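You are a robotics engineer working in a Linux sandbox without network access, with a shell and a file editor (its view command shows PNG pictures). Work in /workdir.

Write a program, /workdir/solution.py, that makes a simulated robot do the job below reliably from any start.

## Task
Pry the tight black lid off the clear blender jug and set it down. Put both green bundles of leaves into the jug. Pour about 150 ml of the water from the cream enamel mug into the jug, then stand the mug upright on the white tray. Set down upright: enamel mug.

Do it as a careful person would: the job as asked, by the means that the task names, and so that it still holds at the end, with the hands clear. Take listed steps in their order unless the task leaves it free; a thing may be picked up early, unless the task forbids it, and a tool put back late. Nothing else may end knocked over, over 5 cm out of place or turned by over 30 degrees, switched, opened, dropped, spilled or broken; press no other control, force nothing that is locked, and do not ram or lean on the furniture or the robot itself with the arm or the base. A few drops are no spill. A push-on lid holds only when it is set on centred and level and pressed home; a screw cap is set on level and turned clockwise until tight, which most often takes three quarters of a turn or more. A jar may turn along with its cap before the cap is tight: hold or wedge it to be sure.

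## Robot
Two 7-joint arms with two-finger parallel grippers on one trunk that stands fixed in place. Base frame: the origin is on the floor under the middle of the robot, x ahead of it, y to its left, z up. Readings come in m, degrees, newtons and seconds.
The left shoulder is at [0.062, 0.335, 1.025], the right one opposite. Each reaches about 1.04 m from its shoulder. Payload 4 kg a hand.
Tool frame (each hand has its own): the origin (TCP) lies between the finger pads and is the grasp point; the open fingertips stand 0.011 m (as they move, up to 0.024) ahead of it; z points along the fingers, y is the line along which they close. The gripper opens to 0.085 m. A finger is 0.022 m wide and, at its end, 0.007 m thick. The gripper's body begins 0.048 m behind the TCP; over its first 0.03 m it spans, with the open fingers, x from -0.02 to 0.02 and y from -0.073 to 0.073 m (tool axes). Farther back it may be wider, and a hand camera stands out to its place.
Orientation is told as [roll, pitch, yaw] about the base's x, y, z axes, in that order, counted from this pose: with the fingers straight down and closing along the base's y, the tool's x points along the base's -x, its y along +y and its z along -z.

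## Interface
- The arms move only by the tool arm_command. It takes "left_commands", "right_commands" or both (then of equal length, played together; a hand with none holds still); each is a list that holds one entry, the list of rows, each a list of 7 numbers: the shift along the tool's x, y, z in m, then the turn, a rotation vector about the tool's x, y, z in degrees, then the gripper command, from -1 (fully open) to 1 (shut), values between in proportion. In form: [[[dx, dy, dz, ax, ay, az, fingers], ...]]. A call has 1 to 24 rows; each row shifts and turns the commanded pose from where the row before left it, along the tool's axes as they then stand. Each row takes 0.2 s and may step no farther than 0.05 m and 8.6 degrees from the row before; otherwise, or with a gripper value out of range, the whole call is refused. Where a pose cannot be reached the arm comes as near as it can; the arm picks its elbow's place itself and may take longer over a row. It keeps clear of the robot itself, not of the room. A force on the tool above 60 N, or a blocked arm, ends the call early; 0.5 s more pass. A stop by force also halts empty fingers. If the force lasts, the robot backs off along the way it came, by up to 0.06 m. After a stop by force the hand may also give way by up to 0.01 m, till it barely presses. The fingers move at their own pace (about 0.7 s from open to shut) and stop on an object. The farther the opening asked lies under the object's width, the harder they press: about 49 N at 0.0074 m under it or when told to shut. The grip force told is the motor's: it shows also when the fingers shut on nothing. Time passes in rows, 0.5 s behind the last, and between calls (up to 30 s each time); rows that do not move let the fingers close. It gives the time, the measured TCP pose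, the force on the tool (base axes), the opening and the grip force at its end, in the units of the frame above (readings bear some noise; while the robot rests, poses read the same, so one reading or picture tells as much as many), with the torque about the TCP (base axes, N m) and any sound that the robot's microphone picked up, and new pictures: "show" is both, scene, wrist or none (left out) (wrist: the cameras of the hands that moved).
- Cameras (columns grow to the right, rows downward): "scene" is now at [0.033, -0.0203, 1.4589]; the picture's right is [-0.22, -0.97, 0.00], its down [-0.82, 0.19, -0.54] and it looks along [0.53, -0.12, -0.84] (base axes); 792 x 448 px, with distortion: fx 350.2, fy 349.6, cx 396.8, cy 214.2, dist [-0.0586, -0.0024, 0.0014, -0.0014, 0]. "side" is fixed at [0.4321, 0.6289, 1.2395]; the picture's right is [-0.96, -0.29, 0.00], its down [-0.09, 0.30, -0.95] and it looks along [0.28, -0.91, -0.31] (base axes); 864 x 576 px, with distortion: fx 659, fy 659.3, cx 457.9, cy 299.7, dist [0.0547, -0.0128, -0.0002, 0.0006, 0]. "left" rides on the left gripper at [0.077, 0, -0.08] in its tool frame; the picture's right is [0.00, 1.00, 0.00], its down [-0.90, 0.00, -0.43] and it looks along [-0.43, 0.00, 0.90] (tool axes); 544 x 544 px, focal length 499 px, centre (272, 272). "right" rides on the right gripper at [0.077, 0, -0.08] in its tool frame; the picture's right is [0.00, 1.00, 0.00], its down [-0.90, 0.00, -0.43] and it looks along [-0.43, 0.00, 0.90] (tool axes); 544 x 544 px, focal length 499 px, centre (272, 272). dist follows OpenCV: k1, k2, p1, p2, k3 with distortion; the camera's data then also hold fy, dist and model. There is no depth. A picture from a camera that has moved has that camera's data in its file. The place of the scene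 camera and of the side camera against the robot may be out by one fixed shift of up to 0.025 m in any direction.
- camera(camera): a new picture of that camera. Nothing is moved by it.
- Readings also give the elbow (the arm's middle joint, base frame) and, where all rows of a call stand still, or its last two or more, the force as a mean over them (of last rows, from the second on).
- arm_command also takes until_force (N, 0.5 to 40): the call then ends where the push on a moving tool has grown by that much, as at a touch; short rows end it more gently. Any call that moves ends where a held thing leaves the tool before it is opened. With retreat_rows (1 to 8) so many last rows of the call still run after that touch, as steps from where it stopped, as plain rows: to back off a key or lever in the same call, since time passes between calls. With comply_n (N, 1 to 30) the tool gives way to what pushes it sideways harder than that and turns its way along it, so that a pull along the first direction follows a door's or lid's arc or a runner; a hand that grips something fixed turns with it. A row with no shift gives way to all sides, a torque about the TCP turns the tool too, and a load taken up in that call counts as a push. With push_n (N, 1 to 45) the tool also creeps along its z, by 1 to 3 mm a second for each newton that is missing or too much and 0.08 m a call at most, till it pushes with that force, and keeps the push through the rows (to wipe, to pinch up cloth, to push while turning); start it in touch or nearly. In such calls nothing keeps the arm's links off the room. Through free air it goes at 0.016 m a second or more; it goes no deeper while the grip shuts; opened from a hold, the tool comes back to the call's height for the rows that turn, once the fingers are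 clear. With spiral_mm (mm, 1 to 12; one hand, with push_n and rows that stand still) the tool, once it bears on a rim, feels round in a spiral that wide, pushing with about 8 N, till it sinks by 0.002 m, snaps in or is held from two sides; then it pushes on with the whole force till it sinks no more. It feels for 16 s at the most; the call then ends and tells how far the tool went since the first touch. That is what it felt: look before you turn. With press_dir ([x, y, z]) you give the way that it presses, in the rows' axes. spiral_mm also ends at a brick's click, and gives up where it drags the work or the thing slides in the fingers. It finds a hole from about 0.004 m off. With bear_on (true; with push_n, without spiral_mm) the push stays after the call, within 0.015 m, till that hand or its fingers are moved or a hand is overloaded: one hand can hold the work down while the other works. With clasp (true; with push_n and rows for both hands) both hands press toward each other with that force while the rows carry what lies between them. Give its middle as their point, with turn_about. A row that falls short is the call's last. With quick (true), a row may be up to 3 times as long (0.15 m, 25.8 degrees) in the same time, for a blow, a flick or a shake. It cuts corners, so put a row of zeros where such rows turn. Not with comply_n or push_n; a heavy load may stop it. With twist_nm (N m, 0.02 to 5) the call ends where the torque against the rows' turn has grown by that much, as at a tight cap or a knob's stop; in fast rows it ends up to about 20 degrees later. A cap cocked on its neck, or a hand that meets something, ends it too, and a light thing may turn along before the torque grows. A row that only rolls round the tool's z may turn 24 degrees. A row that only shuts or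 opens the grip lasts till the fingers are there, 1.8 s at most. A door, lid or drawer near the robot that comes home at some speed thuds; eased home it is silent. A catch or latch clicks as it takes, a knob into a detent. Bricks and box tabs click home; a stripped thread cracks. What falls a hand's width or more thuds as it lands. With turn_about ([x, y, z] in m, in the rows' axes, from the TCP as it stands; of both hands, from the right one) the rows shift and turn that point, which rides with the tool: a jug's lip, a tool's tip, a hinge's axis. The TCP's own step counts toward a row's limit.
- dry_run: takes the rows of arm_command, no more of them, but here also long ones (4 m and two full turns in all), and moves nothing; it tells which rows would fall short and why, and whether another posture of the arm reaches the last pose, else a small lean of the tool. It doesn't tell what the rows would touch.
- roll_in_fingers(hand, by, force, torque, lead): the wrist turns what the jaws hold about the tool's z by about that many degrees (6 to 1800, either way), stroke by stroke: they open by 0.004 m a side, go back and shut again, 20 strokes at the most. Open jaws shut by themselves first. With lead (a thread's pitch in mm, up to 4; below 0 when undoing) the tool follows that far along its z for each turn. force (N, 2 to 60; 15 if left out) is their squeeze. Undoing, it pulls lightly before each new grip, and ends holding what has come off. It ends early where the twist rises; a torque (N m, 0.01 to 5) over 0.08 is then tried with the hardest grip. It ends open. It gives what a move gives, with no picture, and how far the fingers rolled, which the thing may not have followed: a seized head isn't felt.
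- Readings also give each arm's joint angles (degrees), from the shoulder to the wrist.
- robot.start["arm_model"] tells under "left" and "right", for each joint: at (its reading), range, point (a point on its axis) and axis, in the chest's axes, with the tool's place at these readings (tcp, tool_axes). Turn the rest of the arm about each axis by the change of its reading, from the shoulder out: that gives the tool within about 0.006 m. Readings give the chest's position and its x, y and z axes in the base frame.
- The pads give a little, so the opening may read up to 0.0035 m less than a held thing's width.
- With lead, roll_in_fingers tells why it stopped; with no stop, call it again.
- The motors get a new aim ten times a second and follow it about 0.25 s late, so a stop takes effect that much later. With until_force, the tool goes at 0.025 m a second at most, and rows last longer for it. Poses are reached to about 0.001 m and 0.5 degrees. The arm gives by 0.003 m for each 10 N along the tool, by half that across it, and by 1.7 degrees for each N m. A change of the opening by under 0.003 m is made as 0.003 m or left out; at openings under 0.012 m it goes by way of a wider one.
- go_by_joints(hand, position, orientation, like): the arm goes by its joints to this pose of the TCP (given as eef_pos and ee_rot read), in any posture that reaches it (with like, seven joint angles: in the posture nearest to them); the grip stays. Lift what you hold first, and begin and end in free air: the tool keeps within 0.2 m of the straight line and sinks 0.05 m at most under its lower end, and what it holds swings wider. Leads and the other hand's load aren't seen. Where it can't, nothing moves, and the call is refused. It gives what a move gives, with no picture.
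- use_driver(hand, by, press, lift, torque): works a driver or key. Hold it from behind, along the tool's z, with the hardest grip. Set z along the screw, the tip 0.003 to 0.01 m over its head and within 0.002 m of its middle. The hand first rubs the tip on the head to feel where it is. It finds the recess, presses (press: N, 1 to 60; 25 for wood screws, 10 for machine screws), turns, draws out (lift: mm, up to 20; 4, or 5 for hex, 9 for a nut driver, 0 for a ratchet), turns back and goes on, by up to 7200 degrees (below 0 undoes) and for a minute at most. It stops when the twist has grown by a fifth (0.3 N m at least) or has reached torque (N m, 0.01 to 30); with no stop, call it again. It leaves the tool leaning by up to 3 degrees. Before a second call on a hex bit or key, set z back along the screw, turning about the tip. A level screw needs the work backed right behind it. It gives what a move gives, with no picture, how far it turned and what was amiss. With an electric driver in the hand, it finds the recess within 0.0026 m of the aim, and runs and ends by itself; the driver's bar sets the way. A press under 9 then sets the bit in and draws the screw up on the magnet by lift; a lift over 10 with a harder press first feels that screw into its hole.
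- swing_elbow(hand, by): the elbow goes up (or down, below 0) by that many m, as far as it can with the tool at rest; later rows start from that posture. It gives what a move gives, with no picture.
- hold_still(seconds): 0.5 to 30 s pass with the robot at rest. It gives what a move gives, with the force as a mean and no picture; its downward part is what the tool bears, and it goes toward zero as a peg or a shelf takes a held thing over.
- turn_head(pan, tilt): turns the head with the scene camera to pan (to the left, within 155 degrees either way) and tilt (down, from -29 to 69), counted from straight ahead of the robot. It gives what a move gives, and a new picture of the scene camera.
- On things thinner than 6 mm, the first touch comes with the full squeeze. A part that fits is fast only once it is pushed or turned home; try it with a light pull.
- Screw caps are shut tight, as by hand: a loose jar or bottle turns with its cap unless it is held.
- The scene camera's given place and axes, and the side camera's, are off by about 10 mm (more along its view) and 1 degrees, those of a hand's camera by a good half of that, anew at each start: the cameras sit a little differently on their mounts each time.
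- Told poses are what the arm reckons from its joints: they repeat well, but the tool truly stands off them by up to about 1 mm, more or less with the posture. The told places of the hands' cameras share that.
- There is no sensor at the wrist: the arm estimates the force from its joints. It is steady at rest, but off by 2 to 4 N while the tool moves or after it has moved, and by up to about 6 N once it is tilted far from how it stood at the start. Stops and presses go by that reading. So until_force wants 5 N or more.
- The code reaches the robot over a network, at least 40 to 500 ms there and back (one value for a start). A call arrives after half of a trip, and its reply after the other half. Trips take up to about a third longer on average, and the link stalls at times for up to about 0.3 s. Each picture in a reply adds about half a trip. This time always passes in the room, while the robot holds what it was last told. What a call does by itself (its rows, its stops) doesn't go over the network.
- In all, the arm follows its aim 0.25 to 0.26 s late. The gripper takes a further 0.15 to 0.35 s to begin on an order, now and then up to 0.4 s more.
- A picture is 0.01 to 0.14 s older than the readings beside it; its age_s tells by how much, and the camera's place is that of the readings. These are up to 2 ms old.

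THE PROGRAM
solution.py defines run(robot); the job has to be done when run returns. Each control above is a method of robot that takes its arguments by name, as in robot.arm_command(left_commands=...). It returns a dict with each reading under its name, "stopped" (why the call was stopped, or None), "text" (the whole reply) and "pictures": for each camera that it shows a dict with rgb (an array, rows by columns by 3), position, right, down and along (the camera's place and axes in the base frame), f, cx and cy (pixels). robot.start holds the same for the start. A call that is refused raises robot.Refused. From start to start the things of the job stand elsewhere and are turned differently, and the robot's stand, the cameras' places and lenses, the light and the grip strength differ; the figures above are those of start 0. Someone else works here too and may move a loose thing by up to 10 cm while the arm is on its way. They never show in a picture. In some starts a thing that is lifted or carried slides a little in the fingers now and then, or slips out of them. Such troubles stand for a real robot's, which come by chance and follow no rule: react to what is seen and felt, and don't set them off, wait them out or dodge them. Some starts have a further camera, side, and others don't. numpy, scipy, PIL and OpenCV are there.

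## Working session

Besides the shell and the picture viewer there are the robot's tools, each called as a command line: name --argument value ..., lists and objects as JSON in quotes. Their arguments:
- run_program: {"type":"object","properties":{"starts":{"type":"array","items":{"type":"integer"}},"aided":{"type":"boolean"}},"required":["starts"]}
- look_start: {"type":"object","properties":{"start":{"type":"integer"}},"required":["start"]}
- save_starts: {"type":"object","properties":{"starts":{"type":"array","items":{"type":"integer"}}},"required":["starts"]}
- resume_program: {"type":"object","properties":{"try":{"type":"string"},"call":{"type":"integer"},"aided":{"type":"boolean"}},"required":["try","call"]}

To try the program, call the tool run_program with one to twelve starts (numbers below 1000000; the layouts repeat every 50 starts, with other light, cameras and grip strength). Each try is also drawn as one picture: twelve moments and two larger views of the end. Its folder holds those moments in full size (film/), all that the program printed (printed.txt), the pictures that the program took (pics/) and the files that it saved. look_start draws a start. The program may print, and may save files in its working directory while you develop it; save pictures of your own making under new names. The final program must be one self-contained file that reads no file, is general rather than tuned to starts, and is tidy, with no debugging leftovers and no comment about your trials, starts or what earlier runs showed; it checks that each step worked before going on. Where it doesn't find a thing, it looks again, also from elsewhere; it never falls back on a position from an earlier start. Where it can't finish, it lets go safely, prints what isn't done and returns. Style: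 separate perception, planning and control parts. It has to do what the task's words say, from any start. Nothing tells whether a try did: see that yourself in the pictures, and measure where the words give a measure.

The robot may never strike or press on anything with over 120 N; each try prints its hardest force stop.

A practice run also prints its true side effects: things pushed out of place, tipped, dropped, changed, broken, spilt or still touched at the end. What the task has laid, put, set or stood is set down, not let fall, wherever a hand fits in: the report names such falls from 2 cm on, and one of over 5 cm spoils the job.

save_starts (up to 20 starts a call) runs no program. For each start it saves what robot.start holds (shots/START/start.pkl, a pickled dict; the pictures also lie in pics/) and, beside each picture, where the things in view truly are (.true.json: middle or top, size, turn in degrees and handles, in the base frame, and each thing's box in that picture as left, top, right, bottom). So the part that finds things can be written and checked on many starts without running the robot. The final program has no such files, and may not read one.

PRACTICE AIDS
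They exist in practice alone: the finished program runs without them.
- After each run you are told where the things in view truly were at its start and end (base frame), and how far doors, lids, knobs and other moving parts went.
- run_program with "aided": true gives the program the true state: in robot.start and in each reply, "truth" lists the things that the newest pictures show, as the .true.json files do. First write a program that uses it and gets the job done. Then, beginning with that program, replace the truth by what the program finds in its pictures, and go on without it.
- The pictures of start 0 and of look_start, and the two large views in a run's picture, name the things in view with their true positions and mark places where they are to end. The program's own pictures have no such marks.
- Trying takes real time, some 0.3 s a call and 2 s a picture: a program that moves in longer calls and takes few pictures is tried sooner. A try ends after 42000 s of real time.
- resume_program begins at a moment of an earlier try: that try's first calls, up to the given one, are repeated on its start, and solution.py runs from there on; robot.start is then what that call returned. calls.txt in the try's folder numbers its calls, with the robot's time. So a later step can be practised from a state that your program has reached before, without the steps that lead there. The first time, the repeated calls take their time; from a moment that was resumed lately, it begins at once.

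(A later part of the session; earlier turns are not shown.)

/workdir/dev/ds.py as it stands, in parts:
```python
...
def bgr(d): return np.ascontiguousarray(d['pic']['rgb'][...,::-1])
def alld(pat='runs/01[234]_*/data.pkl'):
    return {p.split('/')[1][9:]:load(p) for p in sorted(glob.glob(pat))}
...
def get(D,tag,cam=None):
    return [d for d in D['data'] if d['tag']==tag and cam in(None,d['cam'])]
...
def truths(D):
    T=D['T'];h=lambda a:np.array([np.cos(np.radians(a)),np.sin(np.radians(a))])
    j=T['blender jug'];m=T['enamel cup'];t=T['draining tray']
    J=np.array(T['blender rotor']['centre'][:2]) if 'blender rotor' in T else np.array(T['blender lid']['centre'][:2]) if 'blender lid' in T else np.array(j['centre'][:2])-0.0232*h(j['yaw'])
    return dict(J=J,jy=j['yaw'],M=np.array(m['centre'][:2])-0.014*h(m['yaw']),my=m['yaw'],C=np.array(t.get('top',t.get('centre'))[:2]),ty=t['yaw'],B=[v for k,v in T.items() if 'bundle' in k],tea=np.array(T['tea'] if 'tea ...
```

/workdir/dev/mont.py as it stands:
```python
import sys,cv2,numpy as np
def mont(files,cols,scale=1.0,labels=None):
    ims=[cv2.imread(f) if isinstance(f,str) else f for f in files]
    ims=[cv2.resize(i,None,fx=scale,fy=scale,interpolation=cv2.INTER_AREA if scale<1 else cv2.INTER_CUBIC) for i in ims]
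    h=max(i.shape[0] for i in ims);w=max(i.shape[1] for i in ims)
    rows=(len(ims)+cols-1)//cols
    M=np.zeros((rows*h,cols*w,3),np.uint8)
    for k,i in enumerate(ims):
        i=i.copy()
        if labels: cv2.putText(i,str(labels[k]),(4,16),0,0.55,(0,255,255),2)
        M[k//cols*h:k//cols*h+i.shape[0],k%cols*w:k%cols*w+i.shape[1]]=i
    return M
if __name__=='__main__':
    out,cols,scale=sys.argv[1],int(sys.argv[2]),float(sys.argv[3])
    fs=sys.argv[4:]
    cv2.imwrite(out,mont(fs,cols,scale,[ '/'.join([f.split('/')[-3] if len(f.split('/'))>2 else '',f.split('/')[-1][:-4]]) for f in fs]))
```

View /workdir/dev/m1.jpg

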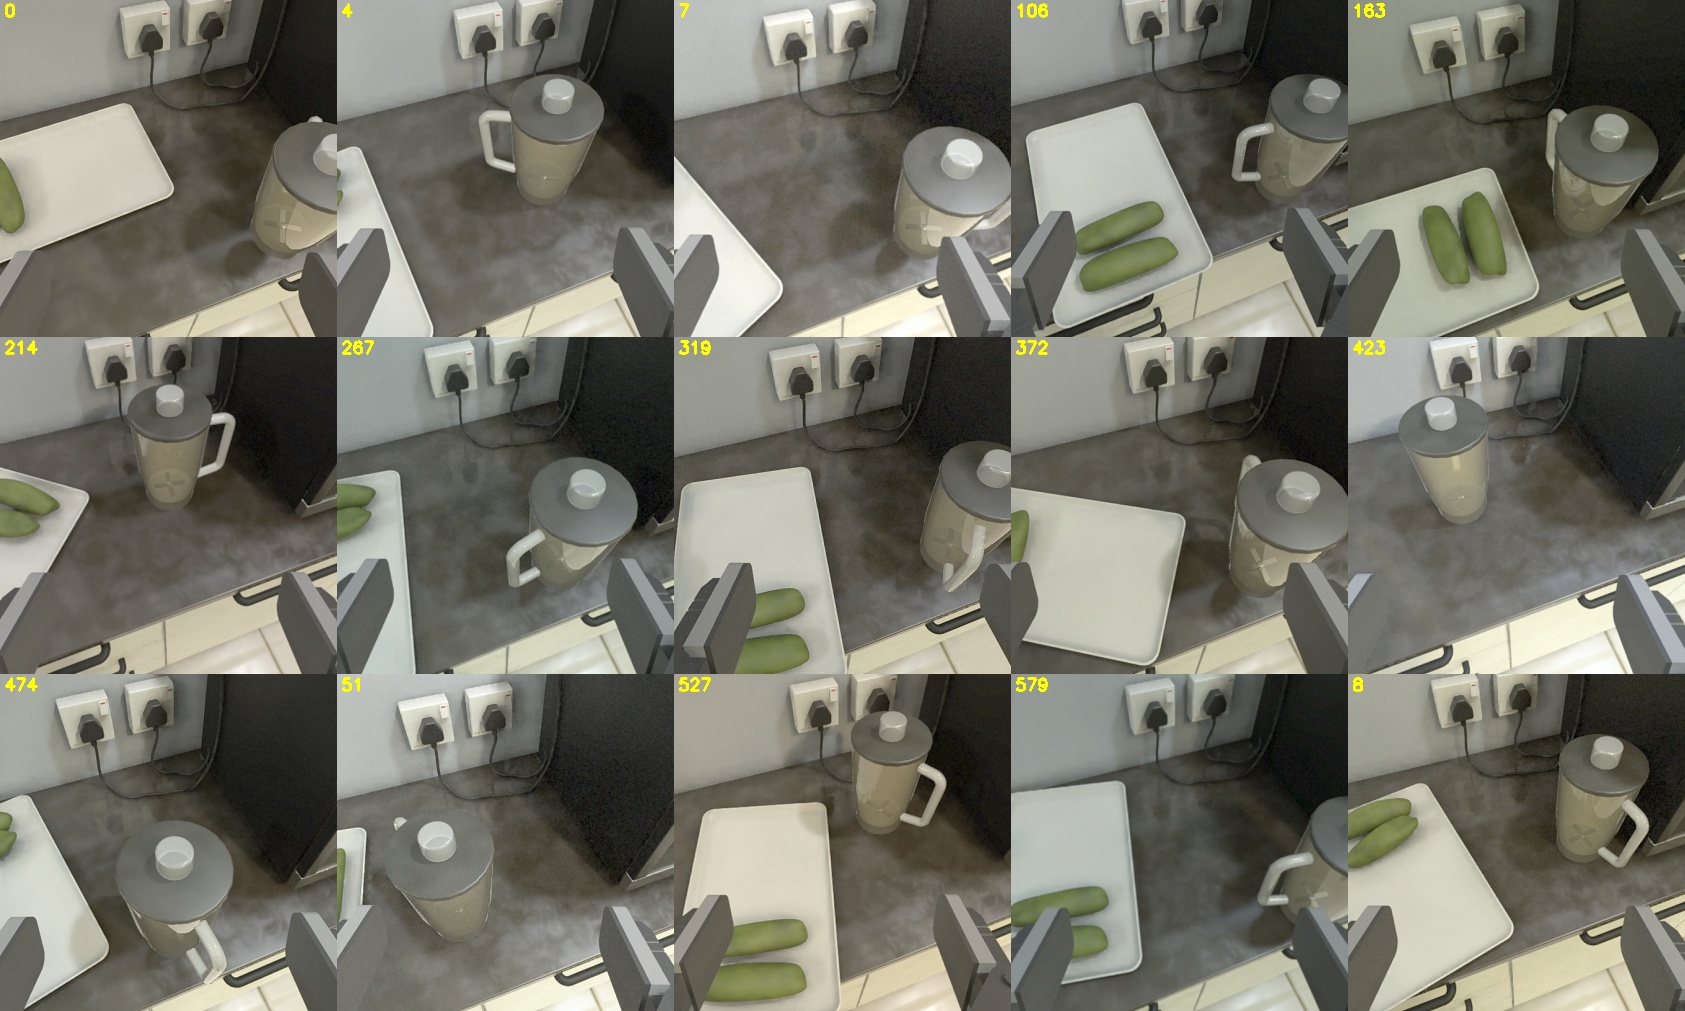

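View /workdir/dev/m2.jpg

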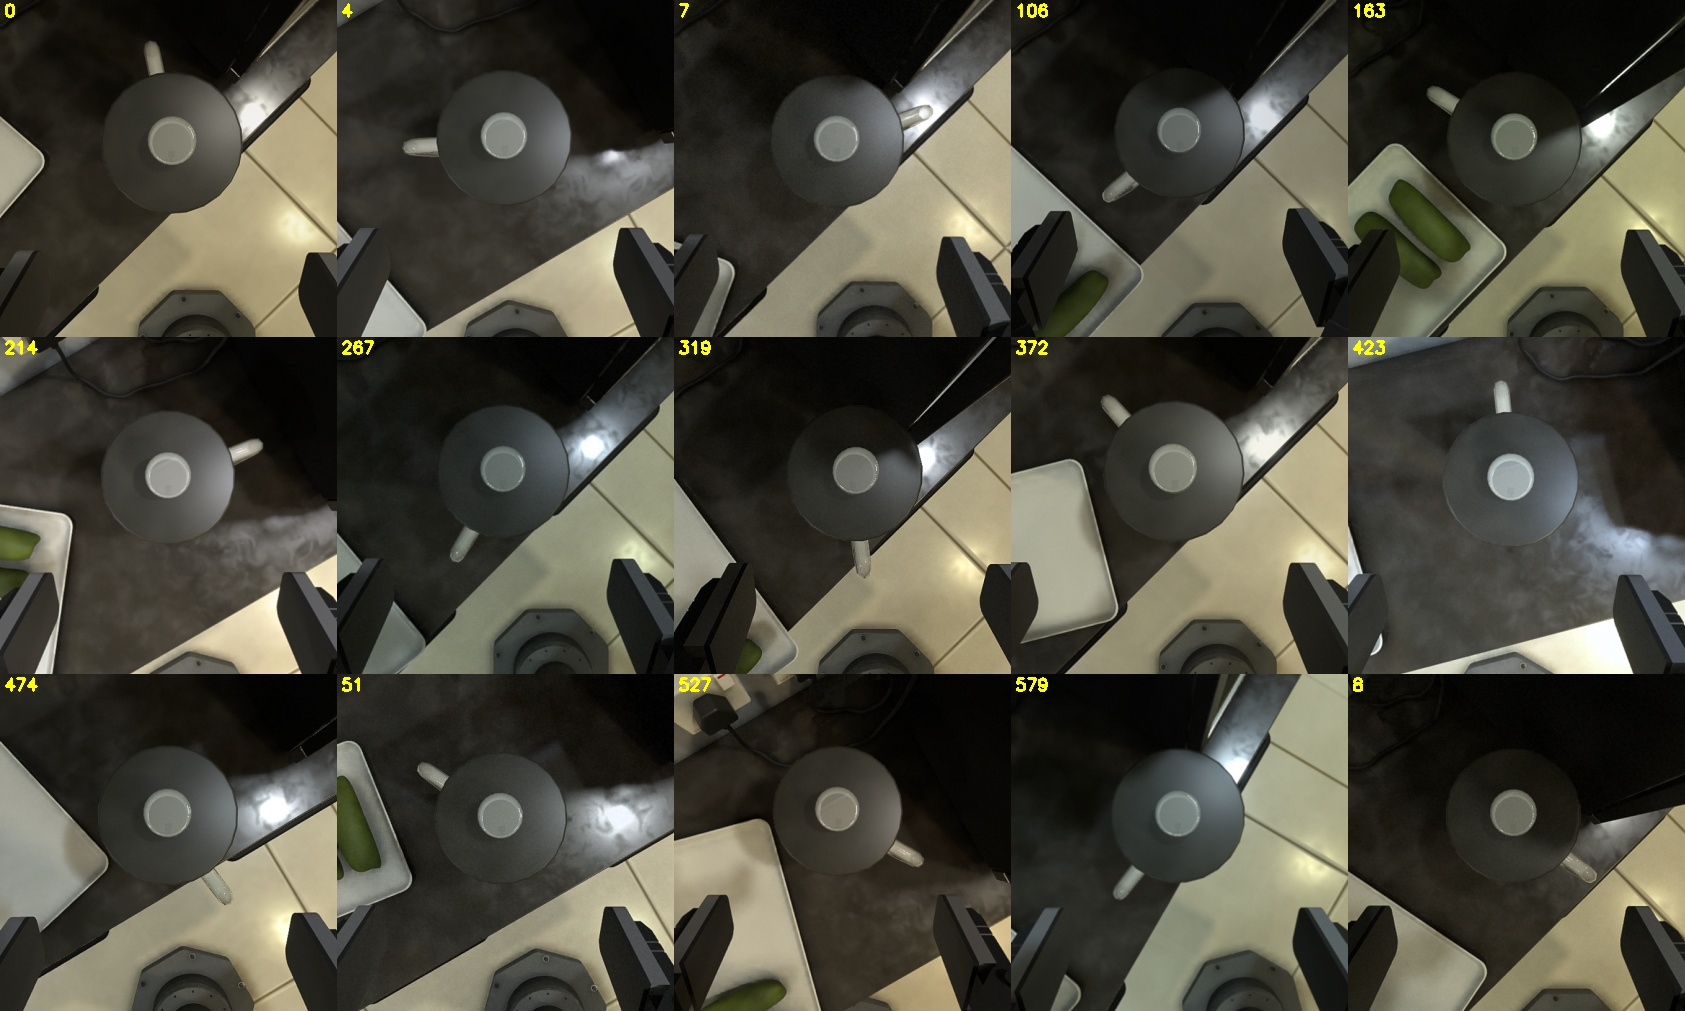

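```bash
cd /workdir && cat > /tmp/m1.py <<'E'
import sys;sys.path.insert(0,'dev')
from ds import *
A=alld('runs/01[34]_*/data.pkl')
ks=list(A)
for k in ks:
    T=A[k]['T'];print(k,T.get('wooden tray',{}).get('centre'),T.get('wooden tray',{}).get('yaw'),truths(A[k])['tea'],[t['centre'] for n,t in T.items() if 'plug' in n])
cv2.imwrite('dev/m1.jpg',mont([bgr(get(A[k],'bundles')[0]) for k in ks],5,0.55,ks))
cv2.imwrite('dev/m2.jpg',mont([bgr(get(A[k],'mug')[0]) for k in ks],5,0.55,ks))
E
python3 /tmp/m1.py; ls runs; ls runs/011_start9/pics | head -50
```

```text
0 [0.76, 0.301, 0.795] 0.0 [ 0.655 -0.615  1.197] [[0.968, -0.35, 0.901]]
4 [0.76, 0.474, 0.795] 0.0 [ 0.655 -0.615  1.197] [[0.968, -0.35, 0.901], [0.968, -0.47, 0.901]]
7 [0.76, 0.451, 0.795] 0.0 [ 0.655 -0.565  1.197] [[0.968, -0.3, 0.901]]
106 [0.81, 0.289, 0.795] 0.0 [ 0.705 -0.615  1.197] [[1.018, -0.47, 0.901]]
163 [0.76, 0.348, 0.795] 0.0 [ 0.655 -0.515  1.197] [[0.968, -0.37, 0.901], [0.968, -0.25, 0.901]]
214 [0.854, 0.48, 0.795] 0.0 [ 0.705 -0.565  1.197] [[1.018, -0.3, 0.901], [1.018, -0.42, 0.901]]
267 [0.76, 0.435, 0.795] 0.0 [ 0.655 -0.565  1.197] [[0.968, -0.3, 0.901]]
319 [0.76, 0.302, 0.795] 0.0 [ 0.655 -0.565  1.197] [[0.968, -0.42, 0.901]]
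372 [0.806, 0.43, 0.795] 0.0 [ 0.655 -0.615  0.981] [[0.968, -0.35, 0.901]]
423 [0.77, 0.48, 0.795] 0.0 [ 0.705 -0.565  1.03 ] [[1.018, -0.3, 0.901], [1.018, -0.42, 0.901]]
474 [0.76, 0.378, 0.795] 0.0 [ 0.655 -0.515  0.981] [[0.968, -0.25, 0.901], [0.968, -0.37, 0.901]]
51 None None [ 0.655 -0.515  1.197] [[0.968, -0.25, 0.901]]
527 [0.76, 0.331, 0.795] 0.0 [ 0.655 -0.615  0.981] [[0.968, -0.35, 0.901], [0.968, -0.47, 0.901]]
579 [0.76, 0.4, 0.795] 0.0 [ 0.655 -0.615  0.981] [[0.968, -0.35, 0.901]]
8 [0.81, 0.374, 0.795] 0.0 [ 0.705 -0.565  1.03 ] [[1.018, -0.42, 0.901], [1.018, -0.3, 0.901]]
003_start1
004_start9
005_start9
006_start26
007_start9
008_start9
009_start2
010_start9
011_start9
012_start16
012_start2
013_start0
013_start4
013_start7
013_start8
014_start106
014_start163
014_start214
014_start267
014_start319
014_start372
014_start423
014_start474
014_start51
014_start527
014_start579
014_start8
124_scene.json
124_scene.png
128_left.json
128_left.png
129_left.json
129_left.png
130_left.json
130_left.png
131_left.json
131_left.png
133_left.json
133_left.png
134_left.json
134_left.png
138_left.json
138_left.png
141_left.json
141_left.png
145_left.json
145_left.png
148_left.json
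148_left.png
151_left.json
151_left.png
152_side.json
152_side.png
156_left.json
156_left.png
159_left.json
159_left.png
160_side.json
160_side.png
163_left.json
163_left.png
166_left.json
166_left.png
167_side.json
167_side.png
171_left.json
171_left.png
176_left.json
176_left.png
180_left.json
180_left.png
182_left.json
182_left.png
184_right.json
184_right.png
186_right.json
186_right.png
```

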